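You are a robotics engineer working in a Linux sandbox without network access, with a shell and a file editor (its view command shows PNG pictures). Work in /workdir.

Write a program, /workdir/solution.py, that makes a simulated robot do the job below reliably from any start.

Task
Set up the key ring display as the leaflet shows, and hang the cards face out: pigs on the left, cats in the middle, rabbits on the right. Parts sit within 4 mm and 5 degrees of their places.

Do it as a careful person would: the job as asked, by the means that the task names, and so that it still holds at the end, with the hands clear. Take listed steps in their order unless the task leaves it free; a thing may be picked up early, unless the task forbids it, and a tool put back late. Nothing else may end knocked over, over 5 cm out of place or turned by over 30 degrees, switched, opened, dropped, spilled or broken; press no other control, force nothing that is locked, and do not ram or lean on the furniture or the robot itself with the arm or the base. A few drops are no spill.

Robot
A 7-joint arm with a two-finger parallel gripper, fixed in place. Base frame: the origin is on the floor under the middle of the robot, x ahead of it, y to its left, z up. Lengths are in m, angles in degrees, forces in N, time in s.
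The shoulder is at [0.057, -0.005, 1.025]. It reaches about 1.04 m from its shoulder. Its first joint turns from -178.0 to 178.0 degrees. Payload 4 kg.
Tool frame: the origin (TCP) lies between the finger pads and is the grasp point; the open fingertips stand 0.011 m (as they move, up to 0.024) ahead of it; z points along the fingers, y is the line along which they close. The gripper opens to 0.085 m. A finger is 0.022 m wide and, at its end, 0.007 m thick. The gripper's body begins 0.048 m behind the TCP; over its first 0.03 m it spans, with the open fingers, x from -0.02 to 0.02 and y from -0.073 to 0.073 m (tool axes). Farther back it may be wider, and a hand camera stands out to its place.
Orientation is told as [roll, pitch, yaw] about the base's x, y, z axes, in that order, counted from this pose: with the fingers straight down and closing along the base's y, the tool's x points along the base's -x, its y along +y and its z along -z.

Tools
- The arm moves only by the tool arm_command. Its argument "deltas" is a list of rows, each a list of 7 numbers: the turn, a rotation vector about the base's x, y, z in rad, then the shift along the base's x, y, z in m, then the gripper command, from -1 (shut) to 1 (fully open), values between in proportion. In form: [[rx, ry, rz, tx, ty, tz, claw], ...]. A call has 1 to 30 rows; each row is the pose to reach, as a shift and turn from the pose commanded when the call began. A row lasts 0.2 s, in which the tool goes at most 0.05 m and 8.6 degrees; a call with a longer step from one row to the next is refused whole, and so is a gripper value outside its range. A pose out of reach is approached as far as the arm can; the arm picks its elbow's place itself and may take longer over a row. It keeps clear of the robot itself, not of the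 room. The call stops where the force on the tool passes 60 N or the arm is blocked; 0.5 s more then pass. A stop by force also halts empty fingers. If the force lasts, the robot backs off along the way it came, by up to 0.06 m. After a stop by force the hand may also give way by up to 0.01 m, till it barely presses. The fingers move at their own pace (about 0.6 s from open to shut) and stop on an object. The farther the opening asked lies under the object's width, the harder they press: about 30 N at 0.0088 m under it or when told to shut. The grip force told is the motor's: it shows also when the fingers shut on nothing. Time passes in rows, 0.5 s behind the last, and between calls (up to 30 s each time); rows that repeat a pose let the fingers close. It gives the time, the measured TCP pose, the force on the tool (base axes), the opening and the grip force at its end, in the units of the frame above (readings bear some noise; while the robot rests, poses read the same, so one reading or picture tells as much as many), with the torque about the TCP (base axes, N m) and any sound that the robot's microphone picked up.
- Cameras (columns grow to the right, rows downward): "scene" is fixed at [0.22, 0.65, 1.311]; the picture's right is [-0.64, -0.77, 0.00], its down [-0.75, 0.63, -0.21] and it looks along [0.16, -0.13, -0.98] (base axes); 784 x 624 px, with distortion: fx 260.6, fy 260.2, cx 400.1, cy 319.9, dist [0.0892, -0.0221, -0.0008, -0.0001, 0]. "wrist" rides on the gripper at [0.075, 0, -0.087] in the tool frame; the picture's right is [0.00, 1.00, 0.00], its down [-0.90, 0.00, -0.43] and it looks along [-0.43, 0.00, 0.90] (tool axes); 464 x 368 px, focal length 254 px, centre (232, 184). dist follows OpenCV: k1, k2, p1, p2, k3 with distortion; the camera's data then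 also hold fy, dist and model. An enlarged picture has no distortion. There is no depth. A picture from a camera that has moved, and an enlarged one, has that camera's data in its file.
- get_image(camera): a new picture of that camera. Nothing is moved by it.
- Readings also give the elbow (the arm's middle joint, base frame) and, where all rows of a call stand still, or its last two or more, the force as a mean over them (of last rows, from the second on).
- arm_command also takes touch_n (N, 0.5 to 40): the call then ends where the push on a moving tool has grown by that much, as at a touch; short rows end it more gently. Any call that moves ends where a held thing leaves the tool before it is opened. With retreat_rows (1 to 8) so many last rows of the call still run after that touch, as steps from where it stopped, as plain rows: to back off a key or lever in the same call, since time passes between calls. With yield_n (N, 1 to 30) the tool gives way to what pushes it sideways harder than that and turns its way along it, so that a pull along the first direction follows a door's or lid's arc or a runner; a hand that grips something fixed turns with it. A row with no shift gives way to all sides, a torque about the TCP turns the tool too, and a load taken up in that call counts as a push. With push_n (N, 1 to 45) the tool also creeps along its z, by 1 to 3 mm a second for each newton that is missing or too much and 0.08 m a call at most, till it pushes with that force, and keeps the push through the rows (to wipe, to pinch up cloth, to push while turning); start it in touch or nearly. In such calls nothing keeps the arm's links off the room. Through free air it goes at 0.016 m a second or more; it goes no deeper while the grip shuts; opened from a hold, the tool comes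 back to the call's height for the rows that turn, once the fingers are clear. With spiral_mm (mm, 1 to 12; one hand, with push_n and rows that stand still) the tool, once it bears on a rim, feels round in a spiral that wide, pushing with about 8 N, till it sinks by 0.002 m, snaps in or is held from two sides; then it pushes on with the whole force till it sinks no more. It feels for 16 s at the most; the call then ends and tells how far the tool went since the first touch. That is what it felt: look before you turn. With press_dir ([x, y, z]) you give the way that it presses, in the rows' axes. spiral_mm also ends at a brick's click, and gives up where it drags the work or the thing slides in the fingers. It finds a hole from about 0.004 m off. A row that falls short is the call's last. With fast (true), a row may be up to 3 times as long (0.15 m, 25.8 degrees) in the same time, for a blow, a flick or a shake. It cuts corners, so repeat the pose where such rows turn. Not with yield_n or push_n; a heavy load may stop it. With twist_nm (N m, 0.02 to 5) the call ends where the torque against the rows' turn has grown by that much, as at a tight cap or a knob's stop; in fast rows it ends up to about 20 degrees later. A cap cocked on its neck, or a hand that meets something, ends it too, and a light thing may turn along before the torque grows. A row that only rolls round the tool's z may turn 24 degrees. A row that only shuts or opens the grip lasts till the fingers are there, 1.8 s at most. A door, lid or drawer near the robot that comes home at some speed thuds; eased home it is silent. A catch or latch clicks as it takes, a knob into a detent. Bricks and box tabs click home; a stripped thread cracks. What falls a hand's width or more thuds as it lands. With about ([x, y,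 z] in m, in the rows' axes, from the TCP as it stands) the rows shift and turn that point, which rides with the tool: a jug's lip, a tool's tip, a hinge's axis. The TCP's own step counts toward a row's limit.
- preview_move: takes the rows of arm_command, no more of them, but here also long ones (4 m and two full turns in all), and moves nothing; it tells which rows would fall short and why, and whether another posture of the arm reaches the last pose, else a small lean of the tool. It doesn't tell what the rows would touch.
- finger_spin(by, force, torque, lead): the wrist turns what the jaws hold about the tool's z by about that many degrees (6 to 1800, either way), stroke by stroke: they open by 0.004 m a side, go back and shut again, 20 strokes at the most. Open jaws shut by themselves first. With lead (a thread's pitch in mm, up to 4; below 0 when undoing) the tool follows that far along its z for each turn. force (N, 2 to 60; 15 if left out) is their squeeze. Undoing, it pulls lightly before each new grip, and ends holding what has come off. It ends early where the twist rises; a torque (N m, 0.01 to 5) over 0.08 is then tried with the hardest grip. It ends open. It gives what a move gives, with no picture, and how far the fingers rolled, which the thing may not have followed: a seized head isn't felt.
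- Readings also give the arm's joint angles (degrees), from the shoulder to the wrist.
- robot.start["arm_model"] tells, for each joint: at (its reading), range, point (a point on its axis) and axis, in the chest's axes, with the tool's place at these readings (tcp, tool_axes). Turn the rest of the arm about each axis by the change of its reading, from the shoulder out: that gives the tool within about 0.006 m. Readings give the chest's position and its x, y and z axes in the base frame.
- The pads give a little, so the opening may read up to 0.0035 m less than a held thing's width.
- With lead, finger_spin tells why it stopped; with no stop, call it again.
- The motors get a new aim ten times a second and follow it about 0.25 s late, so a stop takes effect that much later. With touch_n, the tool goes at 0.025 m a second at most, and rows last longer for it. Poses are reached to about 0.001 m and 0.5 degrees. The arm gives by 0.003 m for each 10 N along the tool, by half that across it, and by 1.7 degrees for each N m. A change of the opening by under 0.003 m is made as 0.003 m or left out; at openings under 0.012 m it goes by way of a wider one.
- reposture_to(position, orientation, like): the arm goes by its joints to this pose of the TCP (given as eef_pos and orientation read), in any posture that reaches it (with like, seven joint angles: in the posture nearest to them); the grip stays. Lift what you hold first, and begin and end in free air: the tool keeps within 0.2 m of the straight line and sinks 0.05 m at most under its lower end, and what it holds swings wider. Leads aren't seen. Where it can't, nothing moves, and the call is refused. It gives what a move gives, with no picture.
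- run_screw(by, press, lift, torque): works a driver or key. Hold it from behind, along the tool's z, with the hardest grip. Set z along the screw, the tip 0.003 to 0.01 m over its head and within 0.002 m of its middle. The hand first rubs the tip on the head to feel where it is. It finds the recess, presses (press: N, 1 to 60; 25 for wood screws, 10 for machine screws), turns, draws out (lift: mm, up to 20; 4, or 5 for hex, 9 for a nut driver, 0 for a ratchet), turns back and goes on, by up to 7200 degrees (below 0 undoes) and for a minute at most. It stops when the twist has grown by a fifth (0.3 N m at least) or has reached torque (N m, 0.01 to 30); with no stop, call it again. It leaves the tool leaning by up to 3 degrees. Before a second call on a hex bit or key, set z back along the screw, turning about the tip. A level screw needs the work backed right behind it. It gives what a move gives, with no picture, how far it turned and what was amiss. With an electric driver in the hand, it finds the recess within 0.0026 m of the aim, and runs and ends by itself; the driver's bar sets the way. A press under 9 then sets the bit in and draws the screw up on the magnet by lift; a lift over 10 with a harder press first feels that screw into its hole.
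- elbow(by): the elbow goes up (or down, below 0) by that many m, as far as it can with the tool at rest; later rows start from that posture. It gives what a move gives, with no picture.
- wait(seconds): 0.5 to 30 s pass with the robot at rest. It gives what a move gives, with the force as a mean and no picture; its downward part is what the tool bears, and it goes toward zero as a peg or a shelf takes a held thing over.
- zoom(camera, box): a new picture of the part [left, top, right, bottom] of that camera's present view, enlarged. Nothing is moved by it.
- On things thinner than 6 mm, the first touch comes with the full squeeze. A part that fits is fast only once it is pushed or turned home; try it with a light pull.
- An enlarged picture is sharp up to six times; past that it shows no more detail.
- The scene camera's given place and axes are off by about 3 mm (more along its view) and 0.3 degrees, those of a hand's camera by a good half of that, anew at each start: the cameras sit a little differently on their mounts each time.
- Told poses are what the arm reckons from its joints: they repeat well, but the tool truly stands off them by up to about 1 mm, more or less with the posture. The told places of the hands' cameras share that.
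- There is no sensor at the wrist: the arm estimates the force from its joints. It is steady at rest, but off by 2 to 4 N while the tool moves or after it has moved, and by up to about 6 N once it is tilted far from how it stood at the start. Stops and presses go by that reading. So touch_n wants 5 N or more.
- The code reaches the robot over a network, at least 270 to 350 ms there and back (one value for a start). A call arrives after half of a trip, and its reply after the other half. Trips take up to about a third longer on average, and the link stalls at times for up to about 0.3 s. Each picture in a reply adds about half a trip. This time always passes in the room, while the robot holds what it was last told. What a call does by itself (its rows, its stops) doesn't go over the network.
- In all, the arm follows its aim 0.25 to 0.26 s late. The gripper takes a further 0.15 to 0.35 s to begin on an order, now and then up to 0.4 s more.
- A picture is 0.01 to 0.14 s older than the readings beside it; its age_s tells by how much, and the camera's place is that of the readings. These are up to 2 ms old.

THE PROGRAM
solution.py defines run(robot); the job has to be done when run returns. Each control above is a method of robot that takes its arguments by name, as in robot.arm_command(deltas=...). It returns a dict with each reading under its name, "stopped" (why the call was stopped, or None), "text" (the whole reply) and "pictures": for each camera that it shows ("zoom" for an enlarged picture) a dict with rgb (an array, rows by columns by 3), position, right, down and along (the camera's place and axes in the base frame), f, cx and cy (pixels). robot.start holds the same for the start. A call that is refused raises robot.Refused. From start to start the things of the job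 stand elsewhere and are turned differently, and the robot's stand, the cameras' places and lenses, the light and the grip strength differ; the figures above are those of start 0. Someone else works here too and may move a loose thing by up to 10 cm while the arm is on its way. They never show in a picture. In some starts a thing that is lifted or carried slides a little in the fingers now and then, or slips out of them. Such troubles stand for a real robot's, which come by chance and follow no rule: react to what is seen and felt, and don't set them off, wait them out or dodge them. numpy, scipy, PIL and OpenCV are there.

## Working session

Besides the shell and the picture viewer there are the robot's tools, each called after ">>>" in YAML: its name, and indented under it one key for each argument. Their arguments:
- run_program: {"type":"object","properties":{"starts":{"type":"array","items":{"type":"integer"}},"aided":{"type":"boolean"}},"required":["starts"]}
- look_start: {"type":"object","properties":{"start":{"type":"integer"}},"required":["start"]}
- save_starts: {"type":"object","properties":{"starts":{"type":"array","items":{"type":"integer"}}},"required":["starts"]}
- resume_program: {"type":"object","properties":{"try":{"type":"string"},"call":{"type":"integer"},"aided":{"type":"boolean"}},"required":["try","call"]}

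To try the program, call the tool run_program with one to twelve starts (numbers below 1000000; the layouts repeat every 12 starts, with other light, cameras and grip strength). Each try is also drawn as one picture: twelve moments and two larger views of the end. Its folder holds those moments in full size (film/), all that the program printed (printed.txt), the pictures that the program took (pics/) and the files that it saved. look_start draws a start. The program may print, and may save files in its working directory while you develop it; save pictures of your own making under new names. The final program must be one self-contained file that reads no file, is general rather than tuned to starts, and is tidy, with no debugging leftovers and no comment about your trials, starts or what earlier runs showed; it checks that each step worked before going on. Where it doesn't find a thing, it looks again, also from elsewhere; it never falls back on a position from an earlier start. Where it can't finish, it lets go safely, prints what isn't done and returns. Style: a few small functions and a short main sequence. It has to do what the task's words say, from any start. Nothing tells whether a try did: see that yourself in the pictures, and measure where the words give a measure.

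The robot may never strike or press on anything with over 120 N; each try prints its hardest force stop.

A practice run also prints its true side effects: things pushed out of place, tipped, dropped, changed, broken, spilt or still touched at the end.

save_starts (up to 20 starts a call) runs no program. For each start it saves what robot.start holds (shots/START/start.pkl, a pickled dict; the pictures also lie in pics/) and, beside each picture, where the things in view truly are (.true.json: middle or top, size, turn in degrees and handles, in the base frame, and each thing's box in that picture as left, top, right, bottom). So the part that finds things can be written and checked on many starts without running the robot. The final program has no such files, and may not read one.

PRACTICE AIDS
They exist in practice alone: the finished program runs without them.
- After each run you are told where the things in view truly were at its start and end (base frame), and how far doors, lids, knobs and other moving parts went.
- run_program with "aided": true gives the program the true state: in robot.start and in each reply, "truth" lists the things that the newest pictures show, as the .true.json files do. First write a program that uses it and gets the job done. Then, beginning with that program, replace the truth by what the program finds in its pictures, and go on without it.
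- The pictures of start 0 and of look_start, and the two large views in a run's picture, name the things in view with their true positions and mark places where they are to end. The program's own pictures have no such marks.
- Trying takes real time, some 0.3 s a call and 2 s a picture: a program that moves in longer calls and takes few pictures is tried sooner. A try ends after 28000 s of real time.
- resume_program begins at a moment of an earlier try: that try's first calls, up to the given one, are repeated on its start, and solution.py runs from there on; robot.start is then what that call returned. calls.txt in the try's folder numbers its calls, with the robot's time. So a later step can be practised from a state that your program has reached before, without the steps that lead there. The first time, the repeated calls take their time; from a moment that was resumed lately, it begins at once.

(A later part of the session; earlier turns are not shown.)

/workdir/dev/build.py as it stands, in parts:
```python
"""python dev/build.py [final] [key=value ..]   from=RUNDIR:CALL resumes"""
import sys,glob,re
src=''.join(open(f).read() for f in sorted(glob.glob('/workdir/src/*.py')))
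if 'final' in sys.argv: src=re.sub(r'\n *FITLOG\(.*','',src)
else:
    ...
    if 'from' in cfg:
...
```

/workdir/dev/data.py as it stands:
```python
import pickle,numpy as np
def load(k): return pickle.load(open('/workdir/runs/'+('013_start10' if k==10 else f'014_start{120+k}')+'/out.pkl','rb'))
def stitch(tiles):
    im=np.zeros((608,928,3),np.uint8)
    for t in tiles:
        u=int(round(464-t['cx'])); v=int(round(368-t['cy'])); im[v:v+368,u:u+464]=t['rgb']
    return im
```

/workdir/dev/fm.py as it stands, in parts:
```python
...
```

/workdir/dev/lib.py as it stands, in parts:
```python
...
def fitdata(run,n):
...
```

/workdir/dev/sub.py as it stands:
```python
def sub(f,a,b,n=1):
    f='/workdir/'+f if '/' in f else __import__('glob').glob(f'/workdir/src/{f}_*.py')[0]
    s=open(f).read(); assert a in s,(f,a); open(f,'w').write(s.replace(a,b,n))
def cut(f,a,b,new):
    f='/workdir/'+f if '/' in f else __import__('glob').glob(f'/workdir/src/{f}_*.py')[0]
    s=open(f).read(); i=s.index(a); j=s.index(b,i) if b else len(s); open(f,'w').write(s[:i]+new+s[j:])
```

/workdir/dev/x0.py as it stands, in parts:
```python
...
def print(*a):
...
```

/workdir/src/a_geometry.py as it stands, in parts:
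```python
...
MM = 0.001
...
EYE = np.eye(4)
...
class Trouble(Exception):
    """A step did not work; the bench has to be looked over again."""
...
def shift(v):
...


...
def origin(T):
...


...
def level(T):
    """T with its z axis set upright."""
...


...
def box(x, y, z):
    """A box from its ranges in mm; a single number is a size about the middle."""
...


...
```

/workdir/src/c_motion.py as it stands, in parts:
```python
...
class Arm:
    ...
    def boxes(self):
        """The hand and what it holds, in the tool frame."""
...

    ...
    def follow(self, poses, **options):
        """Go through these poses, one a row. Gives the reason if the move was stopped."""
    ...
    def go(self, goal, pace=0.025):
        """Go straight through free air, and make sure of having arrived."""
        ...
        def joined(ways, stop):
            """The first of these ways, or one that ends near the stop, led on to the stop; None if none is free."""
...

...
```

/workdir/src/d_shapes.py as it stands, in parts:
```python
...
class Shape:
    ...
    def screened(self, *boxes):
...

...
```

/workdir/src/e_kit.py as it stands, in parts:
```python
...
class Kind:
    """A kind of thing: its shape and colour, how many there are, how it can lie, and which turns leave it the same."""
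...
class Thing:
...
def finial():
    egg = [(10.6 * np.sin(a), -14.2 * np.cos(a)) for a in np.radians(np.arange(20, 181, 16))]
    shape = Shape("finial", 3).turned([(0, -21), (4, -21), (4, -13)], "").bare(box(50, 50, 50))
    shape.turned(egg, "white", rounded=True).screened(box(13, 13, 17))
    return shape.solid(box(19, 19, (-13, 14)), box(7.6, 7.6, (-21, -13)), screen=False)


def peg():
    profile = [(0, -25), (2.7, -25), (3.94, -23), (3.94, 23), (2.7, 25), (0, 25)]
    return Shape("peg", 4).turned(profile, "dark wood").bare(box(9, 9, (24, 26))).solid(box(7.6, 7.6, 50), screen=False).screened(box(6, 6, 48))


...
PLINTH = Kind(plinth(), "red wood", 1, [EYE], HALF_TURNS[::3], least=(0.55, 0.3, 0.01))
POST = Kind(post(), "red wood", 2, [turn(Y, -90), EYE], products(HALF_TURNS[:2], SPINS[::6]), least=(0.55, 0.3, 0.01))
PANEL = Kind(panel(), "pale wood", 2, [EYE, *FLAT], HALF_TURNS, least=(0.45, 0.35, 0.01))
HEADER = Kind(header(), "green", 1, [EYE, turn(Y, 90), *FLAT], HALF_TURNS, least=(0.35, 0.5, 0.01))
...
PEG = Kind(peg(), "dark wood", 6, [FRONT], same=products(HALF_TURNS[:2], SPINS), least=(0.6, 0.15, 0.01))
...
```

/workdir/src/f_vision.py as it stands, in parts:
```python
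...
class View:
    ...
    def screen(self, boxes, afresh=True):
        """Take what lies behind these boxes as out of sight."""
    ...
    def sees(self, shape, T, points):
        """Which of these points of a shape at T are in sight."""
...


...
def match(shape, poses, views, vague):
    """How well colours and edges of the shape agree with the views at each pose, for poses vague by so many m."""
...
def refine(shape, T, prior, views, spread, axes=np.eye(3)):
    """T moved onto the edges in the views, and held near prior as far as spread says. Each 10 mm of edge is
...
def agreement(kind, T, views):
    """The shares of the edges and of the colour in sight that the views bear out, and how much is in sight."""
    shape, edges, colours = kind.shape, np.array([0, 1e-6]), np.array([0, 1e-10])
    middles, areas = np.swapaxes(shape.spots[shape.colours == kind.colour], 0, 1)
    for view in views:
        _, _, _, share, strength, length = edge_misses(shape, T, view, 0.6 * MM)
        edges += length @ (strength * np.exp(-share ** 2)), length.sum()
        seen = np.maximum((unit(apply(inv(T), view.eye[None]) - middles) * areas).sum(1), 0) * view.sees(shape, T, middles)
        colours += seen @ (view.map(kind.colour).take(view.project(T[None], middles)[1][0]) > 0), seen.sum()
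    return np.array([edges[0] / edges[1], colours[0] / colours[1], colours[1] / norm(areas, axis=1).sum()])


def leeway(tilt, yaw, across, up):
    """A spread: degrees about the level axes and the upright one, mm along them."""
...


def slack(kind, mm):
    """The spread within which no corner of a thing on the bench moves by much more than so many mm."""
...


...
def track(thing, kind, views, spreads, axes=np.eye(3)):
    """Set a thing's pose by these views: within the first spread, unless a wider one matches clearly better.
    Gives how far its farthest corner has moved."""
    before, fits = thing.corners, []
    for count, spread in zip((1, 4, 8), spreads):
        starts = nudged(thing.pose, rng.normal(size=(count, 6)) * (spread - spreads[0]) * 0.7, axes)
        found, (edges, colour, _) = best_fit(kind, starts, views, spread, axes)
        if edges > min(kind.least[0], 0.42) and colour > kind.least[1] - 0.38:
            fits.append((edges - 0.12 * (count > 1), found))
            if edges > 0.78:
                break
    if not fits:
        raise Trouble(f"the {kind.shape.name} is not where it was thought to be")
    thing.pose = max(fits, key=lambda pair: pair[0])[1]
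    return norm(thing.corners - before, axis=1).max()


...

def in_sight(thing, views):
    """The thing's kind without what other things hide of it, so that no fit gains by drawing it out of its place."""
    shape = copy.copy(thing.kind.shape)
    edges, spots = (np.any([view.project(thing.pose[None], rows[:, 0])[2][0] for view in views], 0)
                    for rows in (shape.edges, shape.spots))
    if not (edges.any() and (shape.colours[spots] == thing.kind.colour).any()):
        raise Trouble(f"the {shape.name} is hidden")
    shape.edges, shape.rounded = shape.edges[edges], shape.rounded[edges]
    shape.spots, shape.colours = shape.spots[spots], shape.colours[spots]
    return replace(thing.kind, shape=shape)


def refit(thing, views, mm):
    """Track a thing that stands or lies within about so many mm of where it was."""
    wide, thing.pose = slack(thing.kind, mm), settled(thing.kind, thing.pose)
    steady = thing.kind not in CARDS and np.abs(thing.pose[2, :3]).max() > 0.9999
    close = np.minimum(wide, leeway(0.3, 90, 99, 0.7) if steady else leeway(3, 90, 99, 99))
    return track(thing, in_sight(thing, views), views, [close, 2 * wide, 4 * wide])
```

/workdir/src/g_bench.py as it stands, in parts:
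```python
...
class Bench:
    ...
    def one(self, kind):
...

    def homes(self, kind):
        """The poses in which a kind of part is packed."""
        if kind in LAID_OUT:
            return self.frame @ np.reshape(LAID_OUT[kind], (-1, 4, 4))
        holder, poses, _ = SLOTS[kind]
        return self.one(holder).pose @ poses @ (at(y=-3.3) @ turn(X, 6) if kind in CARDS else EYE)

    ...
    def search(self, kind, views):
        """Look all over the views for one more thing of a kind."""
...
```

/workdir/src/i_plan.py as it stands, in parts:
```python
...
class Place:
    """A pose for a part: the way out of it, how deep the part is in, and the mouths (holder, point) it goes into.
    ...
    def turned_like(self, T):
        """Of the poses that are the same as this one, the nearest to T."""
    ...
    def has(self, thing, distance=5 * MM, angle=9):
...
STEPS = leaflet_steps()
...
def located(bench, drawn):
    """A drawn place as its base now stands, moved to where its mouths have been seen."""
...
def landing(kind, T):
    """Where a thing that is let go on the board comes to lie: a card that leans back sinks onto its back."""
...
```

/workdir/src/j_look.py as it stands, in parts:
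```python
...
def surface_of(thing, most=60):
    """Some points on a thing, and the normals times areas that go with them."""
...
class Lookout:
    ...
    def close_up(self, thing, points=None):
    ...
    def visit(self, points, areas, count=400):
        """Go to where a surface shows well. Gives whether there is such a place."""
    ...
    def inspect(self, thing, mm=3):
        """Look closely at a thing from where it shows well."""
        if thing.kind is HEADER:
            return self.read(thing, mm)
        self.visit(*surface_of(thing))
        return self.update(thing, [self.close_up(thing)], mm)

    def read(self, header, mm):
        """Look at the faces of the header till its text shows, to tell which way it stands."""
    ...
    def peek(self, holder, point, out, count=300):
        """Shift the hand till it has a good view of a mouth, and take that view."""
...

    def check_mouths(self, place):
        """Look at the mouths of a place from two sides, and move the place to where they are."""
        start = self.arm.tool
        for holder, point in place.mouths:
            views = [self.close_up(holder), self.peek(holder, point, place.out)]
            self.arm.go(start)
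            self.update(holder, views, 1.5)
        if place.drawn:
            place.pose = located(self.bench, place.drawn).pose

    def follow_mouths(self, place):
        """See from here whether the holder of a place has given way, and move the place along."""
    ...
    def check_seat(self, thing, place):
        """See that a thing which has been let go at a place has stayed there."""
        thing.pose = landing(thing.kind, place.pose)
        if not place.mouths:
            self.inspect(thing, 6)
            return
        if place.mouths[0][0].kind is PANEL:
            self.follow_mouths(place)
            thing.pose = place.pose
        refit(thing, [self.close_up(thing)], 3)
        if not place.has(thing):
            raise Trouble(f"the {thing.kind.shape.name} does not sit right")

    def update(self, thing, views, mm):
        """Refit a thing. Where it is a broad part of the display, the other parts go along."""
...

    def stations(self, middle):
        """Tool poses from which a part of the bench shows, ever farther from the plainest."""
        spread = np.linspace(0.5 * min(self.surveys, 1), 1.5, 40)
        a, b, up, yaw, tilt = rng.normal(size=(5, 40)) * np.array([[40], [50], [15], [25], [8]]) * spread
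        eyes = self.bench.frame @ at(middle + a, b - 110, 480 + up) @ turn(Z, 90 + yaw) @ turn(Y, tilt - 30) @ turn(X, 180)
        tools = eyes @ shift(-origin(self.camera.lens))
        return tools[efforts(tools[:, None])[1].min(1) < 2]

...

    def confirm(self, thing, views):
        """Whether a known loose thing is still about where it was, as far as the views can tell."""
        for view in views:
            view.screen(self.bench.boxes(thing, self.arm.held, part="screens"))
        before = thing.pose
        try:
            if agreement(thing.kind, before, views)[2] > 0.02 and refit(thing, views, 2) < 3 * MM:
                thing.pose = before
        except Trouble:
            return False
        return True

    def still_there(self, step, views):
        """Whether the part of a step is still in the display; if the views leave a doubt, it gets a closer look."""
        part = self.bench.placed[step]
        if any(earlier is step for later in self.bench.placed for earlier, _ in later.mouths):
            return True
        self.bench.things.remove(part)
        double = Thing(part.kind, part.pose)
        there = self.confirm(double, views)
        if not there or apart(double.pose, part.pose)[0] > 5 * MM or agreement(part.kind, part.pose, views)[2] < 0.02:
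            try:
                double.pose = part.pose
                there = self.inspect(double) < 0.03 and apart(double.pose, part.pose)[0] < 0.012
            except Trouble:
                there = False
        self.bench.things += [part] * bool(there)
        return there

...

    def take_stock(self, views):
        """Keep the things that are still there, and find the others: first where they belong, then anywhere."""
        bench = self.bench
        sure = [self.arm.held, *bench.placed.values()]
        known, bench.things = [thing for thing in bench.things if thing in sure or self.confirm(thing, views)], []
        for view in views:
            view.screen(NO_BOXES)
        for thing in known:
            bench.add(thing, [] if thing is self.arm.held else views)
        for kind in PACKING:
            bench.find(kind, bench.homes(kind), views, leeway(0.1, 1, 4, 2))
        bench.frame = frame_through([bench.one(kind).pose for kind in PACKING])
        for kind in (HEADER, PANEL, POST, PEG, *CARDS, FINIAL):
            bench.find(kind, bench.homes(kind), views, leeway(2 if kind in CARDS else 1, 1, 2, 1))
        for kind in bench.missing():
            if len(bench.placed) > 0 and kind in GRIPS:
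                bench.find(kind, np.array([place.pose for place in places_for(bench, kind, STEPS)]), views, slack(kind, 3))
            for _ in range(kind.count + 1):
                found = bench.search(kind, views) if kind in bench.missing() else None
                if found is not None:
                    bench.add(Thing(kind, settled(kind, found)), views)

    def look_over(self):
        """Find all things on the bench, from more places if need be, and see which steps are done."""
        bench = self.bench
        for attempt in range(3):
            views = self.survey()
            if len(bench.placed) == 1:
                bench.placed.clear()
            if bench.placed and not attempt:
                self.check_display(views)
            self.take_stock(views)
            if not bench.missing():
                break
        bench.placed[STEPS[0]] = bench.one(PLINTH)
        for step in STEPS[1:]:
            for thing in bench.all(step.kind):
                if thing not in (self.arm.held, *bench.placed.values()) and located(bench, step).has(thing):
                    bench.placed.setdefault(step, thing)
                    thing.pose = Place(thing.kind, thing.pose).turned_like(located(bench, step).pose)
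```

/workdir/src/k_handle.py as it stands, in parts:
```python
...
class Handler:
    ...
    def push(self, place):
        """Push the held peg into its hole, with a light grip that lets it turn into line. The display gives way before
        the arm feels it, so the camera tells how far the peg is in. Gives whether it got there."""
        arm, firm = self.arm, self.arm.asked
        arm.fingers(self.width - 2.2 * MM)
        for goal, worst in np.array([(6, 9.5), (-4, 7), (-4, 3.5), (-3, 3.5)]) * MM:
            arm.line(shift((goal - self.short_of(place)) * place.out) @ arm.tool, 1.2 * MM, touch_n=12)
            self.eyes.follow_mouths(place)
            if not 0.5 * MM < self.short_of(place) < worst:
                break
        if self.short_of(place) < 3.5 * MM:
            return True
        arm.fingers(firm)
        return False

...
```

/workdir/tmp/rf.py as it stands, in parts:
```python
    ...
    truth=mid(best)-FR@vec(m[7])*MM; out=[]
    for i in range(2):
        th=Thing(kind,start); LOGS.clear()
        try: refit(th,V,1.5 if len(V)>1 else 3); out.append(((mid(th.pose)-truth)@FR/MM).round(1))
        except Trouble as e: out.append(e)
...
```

```bash
cd /workdir; tail -14 runs/034_start5/log.txt | cut -c1-150; python dev/fm.py 034 $(grep -o "fit#[0-9]*" runs/034_start5/log.txt | tail -4 | cut -c5-)
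```

```text
569 33s fit#5 panel [0.78 0.68] [-0.2 -0.2 0.1] [0.1 -2.3 -2.5] ERR [-2 -0.1 -1.6]
571 34s fit#6 peg [0.87 0.74] [-0.2 0 0.2] [-0.2 0.4 0] ERR [-2.7 -1.1 -0.3]
575 39s fit#7 panel [0.88 0.69] [0 0 0.2] [-0.2 -0.2 0.1] ERR [-2 -0.3 -1.5]
576 43s arm_command 9 F [-3.1 -4.3 4.4] w8.1 
577 45s fit#8 panel [0.85 0.79] [-0.3 0.3 -0.2] [3.2 3.3 0.6] ERR [-2.1 0.1 -1]
578 48s arm_command 5 F [-3.9 -3.4 5.2] w8.1 
579 49s fit#9 panel [0.85 0.7] [-0.6 0.6 -0.1] [0.1 0.4 1.1] ERR [-3 -0.2 0.1]
579 49s insert 0.0 -> True left -1.6 
582 54s fit#10 panel [0.88 0.75] [0.2 0.1 0.2] [-4 -3.8 -0.4] ERR [-2.4 -0.8 -0.3]
583 55s fit#11 peg [0.55 0.9] [1.5 -1.2 1.6] [-3.4 -4.3 -0.7] ERR [-2 -6.2 0]
583 55s fit#12 peg [0.6 0.89] [13.1 -14.7 -14.2] [-3.7 -6.7 -0.6] ERR [-1.9 -4.9 0.3]
583 55s fit#13 peg [0.68 0.89] [2 -15.6 15.8] [-7.5 -18.3 0.9] ERR [-1.5 -5 0.8]
583 55s TROUBLE Trouble('the peg does not sit right') ['carry_out', 'bring', 'put', 'check_seat']
583 55s END t 1100.2
```

View /workdir/tmp/a.png

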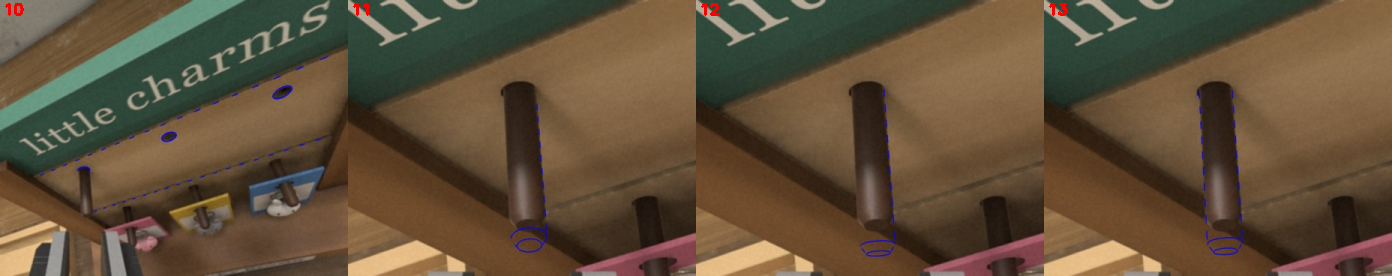

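```bash
cd /workdir; export OMP_NUM_THREADS=1 OPENBLAS_NUM_THREADS=1; cat > tmp/t.py <<'E'
exec(open('/workdir/dev/lib.py').read())
for run,n in (('034',11),('029',12),('029',24),('029',25),('029',42),('032',11),('029',48)):
    kind,start,best,axes,V=fitdata(run,n); th=Thing(kind,start); k=in_sight(th,V); sp=np.minimum(slack(kind,3),leeway(3,90,99,99))
    print(run,n)
    out=start[:3,2]*np.sign(start[2,2])
    for d in (-4,-2,0,2,4,6):
        T=refine(k.shape,shift(out*d*MM)@start,start,V,sp)
        sh=copy.copy(k.shape); sh.spots=sh.spots*[[1],[1]]; 
        m=match(k.shape,T[None],V,0.5*MM)[0]; sh.edges=sh.edges[:1]*0+sh.edges[:1]; sh.rounded=sh.rounded[:1]
        print('  ',d,((origin(T)-origin(start))@out/MM).round(1),agreement(k,T,V)[:2],round(m,2))
E
python tmp/t.py
```

```text
034 11
   -4 -2.5 [0.59 0.98] 0.76
   -2 -1.4 [0.58 0.71] 0.75
   0 0.1 [0.53 0.83] 0.87
   2 0.8 [0.57 0.88] 0.98
   4 3.0 [0.55 0.88] 1.1
   6 4.8 [0.49 0.84] 1.04
029 12
   -4 -3.3 [0.68 1.  ] 1.19
   -2 -1.2 [0.71 0.81] 1.04
   0 0.2 [0.7  0.79] 1.14
   2 2.1 [0.74 1.  ] 1.49
   4 3.3 [0.86 1.  ] 1.79
   6 5.5 [0.69 1.  ] 1.6
029 24
   -4 -3.4 [0.69 1.  ] 1.26
   -2 -1.3 [0.72 0.81] 1.18
   0 0.5 [0.75 0.9 ] 1.37
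   2 2.8 [0.85 0.99] 1.9
   4 3.1 [0.77 1.  ] 1.79
   6 5.2 [0.69 1.  ] 1.71
029 25
   -4 -1.3 [0.69 0.96] 1.49
   -2 -0.3 [0.87 1.  ] 1.8
   0 0.4 [0.63 1.  ] 1.57
   2 1.2 [0.77 1.  ] 1.72
   4 1.6 [0.61 0.97] 1.57
   6 2.0 [0.61 0.97] 1.56
029 42
   -4 -3.4 [0.69 0.83] 1.3
   -2 -1.5 [0.84 1.  ] 1.79
   0 -0.4 [0.74 1.  ] 1.69
   2 2.0 [0.67 1.  ] 1.7
   4 3.2 [0.64 1.  ] 1.6
   6 5.7 [0.59 0.9 ] 1.43
032 11
   -4 -3.9 [0.51 0.81] 1.69
   -2 -0.7 [0.51 0.95] 1.89
   0 -0.9 [0.62 0.96] 2.11
   2 -0.4 [0.59 0.96] 2.66
   4 3.2 [0.58 0.83] 2.37
   6 4.1 [0.48 0.89] 1.71
029 48
   -4 -3.7 [0.69 0.8 ] 1.11
   -2 -1.4 [0.73 0.9 ] 1.4
   0 0.3 [0.86 1.  ] 1.87
   2 1.1 [0.71 1.  ] 1.66
   4 2.8 [0.69 1.  ] 1.66
   6 4.5 [0.66 1.  ] 1.73
```

```bash
cd /workdir; export OMP_NUM_THREADS=1 OPENBLAS_NUM_THREADS=1; cat > tmp/e.py <<'E'
exec(open('/workdir/dev/sub.py').read())
sub('e','screened(box(6, 6, 48))','screened(box(5, 5, 48))')
sub('e','screened(box(13, 13, 17))','screened(box(12, 12, 16))')
sub('f','zip((1, 4, 8), spreads)','zip((4, 5, 8), spreads)')
sub('f','(count > 1)','(spread is not spreads[0])')
E
python tmp/e.py; time python tmp/rf.py peg 029 032 033 034
```

```text
029 1 peg 1 start [ 0.2 -0.9  0.5] old [1.4 1.2 0.1] 0.88 0.74 new [-1.2 -1.5  0.9] [-1.1 -1.4  0.9] [0.77 1.  ]
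029 2 peg 2 start [1.4 1.2 0.1] old [ 0.6  0.6 -0.2] 0.81 0.8 new [ 0.3  0.2 -0.4] [ 0.1  0.1 -0.5] [0.83 0.92]
029 12 peg 1 start [-1.7  1.8 -0.1] old [-0.9 -3.  -0.2] 0.7 0.37 new [-0.9 -1.7 -0.4] [-1.4 -0.9 -1.5] [0.65 1.  ]
029 15 peg 1 start [ 0.6 -0.4  0.4] old [0.3 0.6 0.3] 0.79 0.97 new [-0.3  0.   0.5] [-0.3  0.   0.5] [0.82 1.  ]
029 16 peg 2 start [0.3 0.6 0.3] old [-0.1  0.2  0.6] 0.84 0.85 new [-0.2  0.1  0.4] [-0.2  0.1  0.5] [0.84 1.  ]
029 24 peg 1 start [-1.5  1.8  0.1] old [-0.6 -1.   0. ] 0.85 0.57 new [-0.8 -0.3 -0.6] [-0.8 -0.3 -0.5] [0.66 1.  ]
029 25 peg 1 start [ 0.3 -0.8  0.4] old [-0.5 -2.9  0.8] 0.74 0.94 new [-0.5 -2.9  0.8] [-0.6  1.1  0.3] [0.87 0.9 ]
029 28 peg 2 start [-0.5 -2.9  0.8] old [-0.6 -2.5  0.9] 0.69 0.9 new [-0.6 -2.2  1. ] [-0.6  0.1 -0.5] [0.87 1.  ]
029 40 peg 1 start [-3.   2.5 -0.3] old [-3.5 -1.2 -0.4] 0.82 0.9 new [-3.5 -1.2 -0.5] [-3.5 -1.2 -0.5] [0.85 0.9 ]
029 42 peg 1 start [-3.5 -1.2 -0.3] old [-3.  -8.7 -0.4] 0.64 0.73 new [-2.9  0.3 -0.3] [-2.9  0.8 -0.7] [0.67 1.  ]
029 45 peg 1 start [-2.8 -2.2  0.7] old [ 1.9 -9.4  0.7] 0.37 0.97 new [-3.   0.7  0.4] [-3.   0.6  0.4] [0.83 1.  ]
029 48 peg 1 start [-1.8 -0.6 -0. ] old [-2.7 -1.  -0.1] 0.86 0.69 new [-2.7 -0.2 -0.3] [-2.7 -1.  -0.3] [0.86 1.  ]
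032 11 peg 2 start [-2.8 -2.2  0.7] old [-2.8 -1.1 -0.1] 0.56 0.74 new [-3.  -0.7 -0.3] [-3.  -0.  -0.2] [0.63 0.92]
032 23 peg 2 start [-1.9 -0.5 -0. ] old [-0.7 -0.9 -0.4] 0.79 0.69 new [-0.7 -0.9 -0.4] [-0.7 -0.8 -0.4] [0.81 0.95]
032 30 peg 2 start [-3.5 -1.2 -0.4] old [-2.5 -0.4 -1.3] 0.8 0.9 new [-2.5 -0.4 -1.4] [-2.5 -0.4 -1.4] [0.8  0.97]
033 1 peg 1 start [ 0.6 -0.6  0.5] old [0.4 1.4 0.3] 0.87 0.77 new [0.4 1.4 0.3] [0.4 1.4 0.3] [0.87 0.88]
033 2 peg 2 start [0.5 1.4 0.3] old [0.2 1.5 0.2] 0.8 0.78 new [0.2 1.4 0.2] [0.2 1.4 0.2] [0.8  0.83]
033 12 peg 1 start [-2.6  5.4  0.8] old [-2.1 -8.8  0.4] 0.82 0.56 new [-1.7 -1.5  0.1] [-1.7 -1.5  0.1] [0.83 0.91]
034 1 peg 1 start [ 0.7 -0.6  0.5] old [0.6 1.4 0.3] 0.88 0.88 new [0.6 1.4 0.3] [0.7 1.5 0.4] [0.88 0.85]
034 2 peg 2 start [0.5 1.4 0.3] old [0.3 1.4 0.2] 0.82 0.83 new [0.3 1.3 0.1] [0.3 1.3 0.1] [0.82 0.83]
034 11 peg 1 start [-2.6 -0.8  0.7] old [-2.  -6.2  0. ] 0.55 0.9 new [-2.  -7.2  0.2] [-1.5 -1.8  0.5] [0.85 0.9 ]
real	0m7.850s
user	0m7.582s
sys	0m0.264s
```

```bash
cd /workdir; export OMP_NUM_THREADS=1 OPENBLAS_NUM_THREADS=1; cat > tmp/e.py <<'E'
exec(open('/workdir/dev/sub.py').read())
sub('j','refit(thing, [self.close_up(thing)], 3)\n        if not place.has','refit(thing, [self.close_up(thing)], 1.2 if thing.kind is PEG else 2)\n        if not place.has')
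E
python tmp/e.py; sed -i 's/1.5 if len(V)>1 else 3/1.2/; s/range(2)/range(4)/' tmp/rf.py; python tmp/rf.py peg 034 | tail -1; python dev/build.py from=032:548 troubles=0
```

```text
034 11 peg 1 start [-2.6 -0.8  0.7] old [-2.  -6.2  0. ] 0.55 0.9 new [-1.5 -1.6  0.5] [-1.5 -1.6  0.5] [-1.5 -1.6  0.5] [-1.5 -1.6  0.5] [0.86 0.91]
```

>>> resume_program:
  try: "032_start5"
  call: 548
  aided: true

```text
start 5: the program ran to its end; ended at 1157 s after 67 calls; force stops 0; side effects: none; picture: runs/035_start5/film.png
truly, at the start (base frame, m): display plinth middle [0.286, 0.607, 0.764], turned -52.0 degrees; grooved post middle [-0.094, 0.618, 0.764], turned 43.0 degrees; grooved post middle [-0.048, 0.665, 0.764], turned 43.0 degrees; peg panel middle [0.081, 0.804, 0.797], turned -44.0 degrees; dark wooden peg middle [0.308, 0.316, 0.78], turned -44.0 degrees; pig key ring card middle [0.528, 0.421, 0.756], turned 28.0 degrees; dark wooden peg middle [0.348, 0.278, 0.78], turned -44.0 degrees; cat key ring card middle [0.549, 0.351, 0.761], turned -44.0 degrees; dark wooden peg middle [0.387, 0.24, 0.78], turned -44.0 degrees; rabbit key ring card middle [0.427, 0.428, 0.792], turned -44.0 degrees; peg panel middle [0.043, 0.765, 0.797], turned -44.0 degrees; dark wooden peg middle [0.27, 0.277, 0.78], turned -44.0 degrees; pig key ring card middle [0.596, 0.229, 0.744], turned 73.0 degrees; dark wooden peg middle [0.31, 0.239, 0.78], turned -44.0 degrees; cat key ring card middle [0.378, 0.378, 0.792], turned -44.0 degrees; dark wooden peg middle [0.35, 0.201, 0.78], turned -44.0 degrees
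truly, at the end (base frame, m): display plinth middle [0.263, 0.567, 0.764], turned -45.0 degrees; grooved post middle [0.35, 0.499, 0.866], turned 135.0 degrees; grooved post middle [0.194, 0.654, 0.866], turned -45.0 degrees; peg panel middle [0.272, 0.577, 0.905], turned -45.0 degrees; dark wooden peg middle [0.308, 0.316, 0.78], turned -44.0 degrees; pig key ring card middle [0.528, 0.421, 0.756], turned 28.0 degrees; dark wooden peg middle [0.3, 0.518, 0.85], turned -43.0 degrees; cat key ring card middle [0.549, 0.351, 0.761], turned -44.0 degrees; dark wooden peg middle [0.213, 0.606, 0.935], turned -47.0 degrees; rabbit key ring card middle [0.292, 0.511, 0.821], turned -46.0 degrees; peg panel middle [0.271, 0.577, 0.821], turned -45.0 degrees; dark wooden peg middle [0.257, 0.562, 0.934], turned -42.0 degrees; pig key ring card middle [0.204, 0.597, 0.821], turned -44.0 degrees; dark wooden peg middle [0.256, 0.561, 0.849], turned -44.0 degrees; cat key ring card middle [0.249, 0.554, 0.821], turned -43.0 degrees; dark wooden peg middle [0.212, 0.605, 0.849], turned -45.0 degrees
Trouble: the peg does not sit right
halt troubles
calls 615 real 86 troubles 1
```

```bash
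cd /workdir; grep -v "fit#" runs/035_start5/log.txt | cut -c1-150
```

```text
548 0s carry_out step14 peg
548 2s pick peg[317 -62 32] x[1 0 0] z[0 0 1] grip8@[1 0 16] z[0.5 0 -0.9] x[-0.9 0 -0.5] 
558 12s grasp -> True w8.1 g27
560 15s put step14 peg[-68 81 188] x[1 0 0] z[0 -1 0.2] 
578 38s arm_command 5 F [-4.9 -3.9 4.3] w8.1 
579 40s insert 0.0 -> True left -2.5 
583 45s carry_out step15 peg
583 47s pick peg[208 -116 32] x[1 0 0] z[0 0 1] grip8@[1 0 16] z[0.7 0 -0.7] x[-0.7 0 -0.7] 
594 58s grasp -> True w8.1 g27
596 61s put step15 peg[-4 78 187] x[1 0 0] z[0 -1 0.2] 
611 81s insert 0.0 -> True left -13.3 
615 86s TROUBLE Trouble('the peg does not sit right') ['carry_out', 'bring', 'put', 'check_seat']
615 86s END t 1155.4
```

```bash
cd /workdir; sed -n '/^596/,$p' runs/035_start5/log.txt | cut -c1-150; python dev/fm.py 035 $(grep -o "fit#[0-9]*" runs/035_start5/log.txt | tail -9 | cut -c5-)
```

```text
596 60s fit#16 peg [0.85 0.93] [-0.8 0 0.7] [2.3 -0.2 0.7] ERR [-1 0.1 -0.6]
596 61s put step15 peg[-4 78 187] x[1 0 0] z[0 -1 0.2] 
599 66s fit#17 peg [0.82 0.81] [0.3 0 -0.2] [-0.1 0.9 -0.6] ERR [-1.1 0.4 0]
603 70s fit#18 panel [0.83 0.71] [0.2 -0.4 -0.3] [1.3 -0.3 0.8] ERR [-1.8 -0.7 0.6]
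605 72s fit#19 peg [0.85 0.81] [0.2 -0.1 -0.2] [-0.8 -0.2 0.1] ERR [-1.1 -0.3 -0.5]
609 77s fit#20 panel [0.79 0.56] [-0.7 0.7 0] [0.1 -1 -0.1] ERR [-1.1 -1.4 0.5]
611 81s fit#21 panel [0.42 0.06] [-0.3 0.4 0] [-3.8 -12 0.1] ERR [4.6 -15.4 0.6]
611 81s fit#22 panel [0.54 0.06] [1.7 -4.7 0.3] [-2.9 -11.7 -3.5] ERR [6.3 -12.6 -1.4]
611 81s fit#23 panel [0.44 0] [1.7 -3.4 0.9] [-11.4 -0.5 4.8] ERR [-10.2 -17.3 3.3]
611 81s insert 0.0 -> True left -13.3 
614 85s fit#24 panel [0.53 0.08] [0.4 -0.4 0.7] [-7 -7.5 -0.2] ERR [6.6 -20 -1.5]
614 85s fit#25 panel [0.55 0.06] [2.9 -4.9 0.4] [-13.5 -20.5 0.8] ERR [10 -29.4 -3.3]
614 85s fit#26 panel [0.53 0.04] [-2 -6.5 -1.3] [-1.2 -21 -7.1] ERR [17.5 -28.5 -1.7]
615 86s fit#27 peg [0.46 0.76] [1.5 0.8 13.5] [1.5 -0.9 0] ERR [8.6 -18.9 0.1]
615 86s fit#28 peg [0.49 0.82] [1.5 2.4 10.6] [2.4 -1.4 -0.7] ERR [8.5 -19.5 -0.2]
615 86s fit#29 peg [0.7 1] [3.9 -7.4 -28.9] [4.5 18 1.4] ERR [-4.9 -1.2 0.6]
615 86s TROUBLE Trouble('the peg does not sit right') ['carry_out', 'bring', 'put', 'check_seat']
615 86s END t 1155.4
```

View /workdir/tmp/a.png

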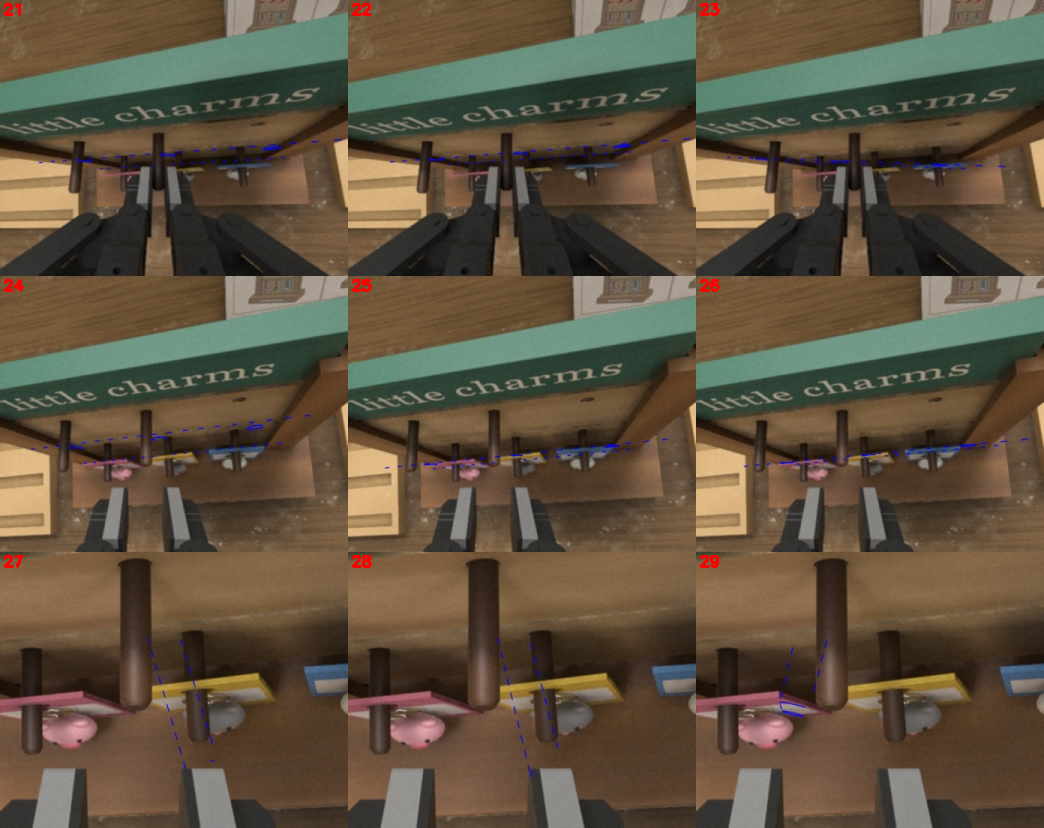

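```bash
cd /workdir; export OMP_NUM_THREADS=1 OPENBLAS_NUM_THREADS=1; cat > tmp/e.py <<'E'
exec(open('/workdir/dev/sub.py').read())
cut('f','def in_sight(','def refit(','''def in_sight(thing, views):
    """The thing's kind without what is hidden of it, so that no fit gains by drawing it out of its place."""
    shape = copy.copy(thing.kind.shape)
    edges, spots = (np.any([view.sees(shape, thing.pose, rows[:, 0]) for view in views], 0)
                    for rows in (shape.edges, shape.spots))
    if not (edges.any() and spots.any()):
        raise Trouble(f"the {shape.name} is hidden")
    shape.edges, shape.rounded = shape.edges[edges], shape.rounded[edges]
    shape.spots, shape.colours = shape.spots[spots], shape.colours[spots]
    return replace(thing.kind, shape=shape)


''')
sub('f','colours[1] / norm(areas, axis=1).sum()])','colours[1] / (norm(areas, axis=1).sum() + 1e-8)])')
sub('g','''    def homes(self, kind):''','''    def display(self):
        """The broad parts of the display so far, and all of them as one thing."""
        broad = {step: part for step, part in self.placed.items() if step.kind in (PLINTH, POST, PANEL, HEADER)}
        shape = joined(*[(step.kind.shape, step.pose) for step in broad])
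        return broad.values(), Thing(Kind(shape, "red wood", 1, [EYE], least=(0.45, 0, 0)), level(self.one(PLINTH).pose))

    def stand(self, T):
        """Take the display to stand at this pose, with all its parts in their places."""
        for step, part in self.placed.items():
            part.pose = T @ step.pose

    def homes(self, kind):''')
cut('j','    def check_mouths(','    def stations(','''    def follow(self, point, mm=2.5):
        """See from here where the display stands. Where it tips, it is taken to have shifted as it has at the point."""
        parts, whole = self.bench.display()
        local = inv(whole.pose) @ shift(point)
        views = [self.camera.close_up(whole.corners, self.bench.boxes(*parts, part="screens"))]
        track(whole, in_sight(whole, views), views, [slack(whole.kind, mm) * factor for factor in (1, 2, 4)])
        self.bench.stand(shift(origin(whole.pose @ local) - origin(level(whole.pose) @ local)) @ level(whole.pose))

    def follow_place(self, place):
        """Move a place in the display along with the display."""
        if place.drawn in STEPS:
            self.follow(origin(place.pose))
            place.pose = located(self.bench, place.drawn).pose

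    def check_mouths(self, place):
        """Look at the mouths of a place from two sides, and move the place to where they are."""
        start = self.arm.tool
        self.follow_place(place)
        for holder, point in place.mouths:
            views = [self.close_up(holder), self.peek(holder, point, place.out)]
            self.arm.go(start)
            refit(holder, views, 1.3)
            place.pose = located(self.bench, place.drawn).pose

    def check_seat(self, thing, place):
        """See that a thing which has been let go at a place has stayed there."""
        thing.pose = landing(thing.kind, place.pose)
        if not place.mouths:
            self.inspect(thing, 6)
            return
        self.follow_place(place)
        thing.pose = place.pose
        refit(thing, [self.close_up(thing)], 1.2 if thing.kind is PEG else 2)
        if not place.has(thing):
            raise Trouble(f"the {thing.kind.shape.name} does not sit right")

''')
sub('j','return self.update(thing, [self.close_up(thing)], mm)','return refit(thing, [self.close_up(thing)], mm)')
cut('j','    def still_there(','    def take_stock(','''    def still_there(self, step):
        """Whether a close look shows the part of a step in the display."""
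        part = self.bench.placed[step]
        for _ in range(2):
            try:
                self.visit(*surface_of(part))
                self.check_seat(part, located(self.bench, step))
                return True
            except Trouble:
                part.pose = located(self.bench, step).pose
        return False

    def check_display(self, views):
        """Find the display again, and strike off the parts that have left it: any that holds no later one, and
        that the views don't bear out."""
        bench, (parts, whole) = self.bench, self.bench.display()
        if not self.confirm(whole, views, parts):
            found = bench.search(PLINTH, views)
            whole.pose = bench.one(PLINTH).pose if found is None else found
        bench.stand(level(whole.pose))
        for step in reversed(STEPS[1:]):
            if step in bench.placed and not any(earlier is step for later in bench.placed for earlier, _ in later.mouths):
                part = bench.placed[step]
                for view in views:
                    view.screen(bench.boxes(part, self.arm.held, part="screens"))
                edges, colour, share = agreement(part.kind, part.pose, views)
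                if not (min(edges, colour) > 0.6 and share > 0.05 or self.still_there(step)):
                    bench.things.remove(bench.placed.pop(step))

''')
sub('j','''    def confirm(self, thing, views):
        """Whether a known loose thing is still about where it was, as far as the views can tell."""
        for view in views:
            view.screen(self.bench.boxes(thing, self.arm.held, part="screens"))''','''    def confirm(self, thing, views, parts=()):
        """Whether a known thing, made of these parts, is still about where it was, as far as the views can tell."""
        for view in views:
            view.screen(self.bench.boxes(thing, self.arm.held, *parts, part="screens"))''')
sub('j','''                    thing.pose = Place(thing.kind, thing.pose).turned_like(located(bench, step).pose)''','''        bench.stand(level(bench.one(PLINTH).pose))''')
sub('k','self.eyes.follow_mouths(place)','self.eyes.follow_place(place)')
E
python tmp/e.py; python dev/build.py from=035:583 troubles=0
```

```text
(no output)
```

>>> resume_program:
  try: "035_start5"
  call: 583
  aided: true

```text
start 5: the program ran to its end; ended at 1721 s after 337 calls; force stops 0; side effects: none; picture: runs/036_start5/film.png
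truly, at the start (base frame, m): display plinth middle [0.286, 0.607, 0.764], turned -52.0 degrees; grooved post middle [-0.094, 0.618, 0.764], turned 43.0 degrees; grooved post middle [-0.048, 0.665, 0.764], turned 43.0 degrees; peg panel middle [0.081, 0.804, 0.797], turned -44.0 degrees; dark wooden peg middle [0.308, 0.316, 0.78], turned -44.0 degrees; pig key ring card middle [0.528, 0.421, 0.756], turned 28.0 degrees; dark wooden peg middle [0.348, 0.278, 0.78], turned -44.0 degrees; cat key ring card middle [0.549, 0.351, 0.761], turned -44.0 degrees; dark wooden peg middle [0.387, 0.24, 0.78], turned -44.0 degrees; rabbit key ring card middle [0.427, 0.428, 0.792], turned -44.0 degrees; peg panel middle [0.043, 0.765, 0.797], turned -44.0 degrees; dark wooden peg middle [0.27, 0.277, 0.78], turned -44.0 degrees; pig key ring card middle [0.596, 0.229, 0.744], turned 73.0 degrees; dark wooden peg middle [0.31, 0.239, 0.78], turned -44.0 degrees; cat key ring card middle [0.378, 0.378, 0.792], turned -44.0 degrees; dark wooden peg middle [0.35, 0.201, 0.78], turned -44.0 degrees
truly, at the end (base frame, m): display plinth middle [0.263, 0.567, 0.764], turned -45.0 degrees; grooved post middle [0.35, 0.499, 0.866], turned 135.0 degrees; grooved post middle [0.194, 0.654, 0.866], turned -45.0 degrees; peg panel middle [0.271, 0.577, 0.905], turned -45.0 degrees; dark wooden peg middle [0.3, 0.518, 0.934], turned -37.0 degrees; pig key ring card middle [0.206, 0.599, 0.905], turned -44.0 degrees; dark wooden peg middle [0.297, 0.516, 0.848], turned -46.0 degrees; cat key ring card middle [0.248, 0.554, 0.905], turned -43.0 degrees; dark wooden peg middle [0.212, 0.606, 0.934], turned -46.0 degrees; rabbit key ring card middle [0.29, 0.509, 0.819], turned -46.0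 degrees; peg panel middle [0.271, 0.577, 0.821], turned -45.0 degrees; dark wooden peg middle [0.256, 0.562, 0.933], turned -44.0 degrees; pig key ring card middle [0.202, 0.596, 0.816], turned -44.0 degrees; dark wooden peg middle [0.253, 0.558, 0.847], turned -43.0 degrees; cat key ring card middle [0.252, 0.553, 0.817], turned -34.0 degrees; dark wooden peg middle [0.209, 0.602, 0.846], turned -45.0 degrees
Trouble: the yellow card could not be taken
halt troubles
calls 909 real 419 troubles 1
```

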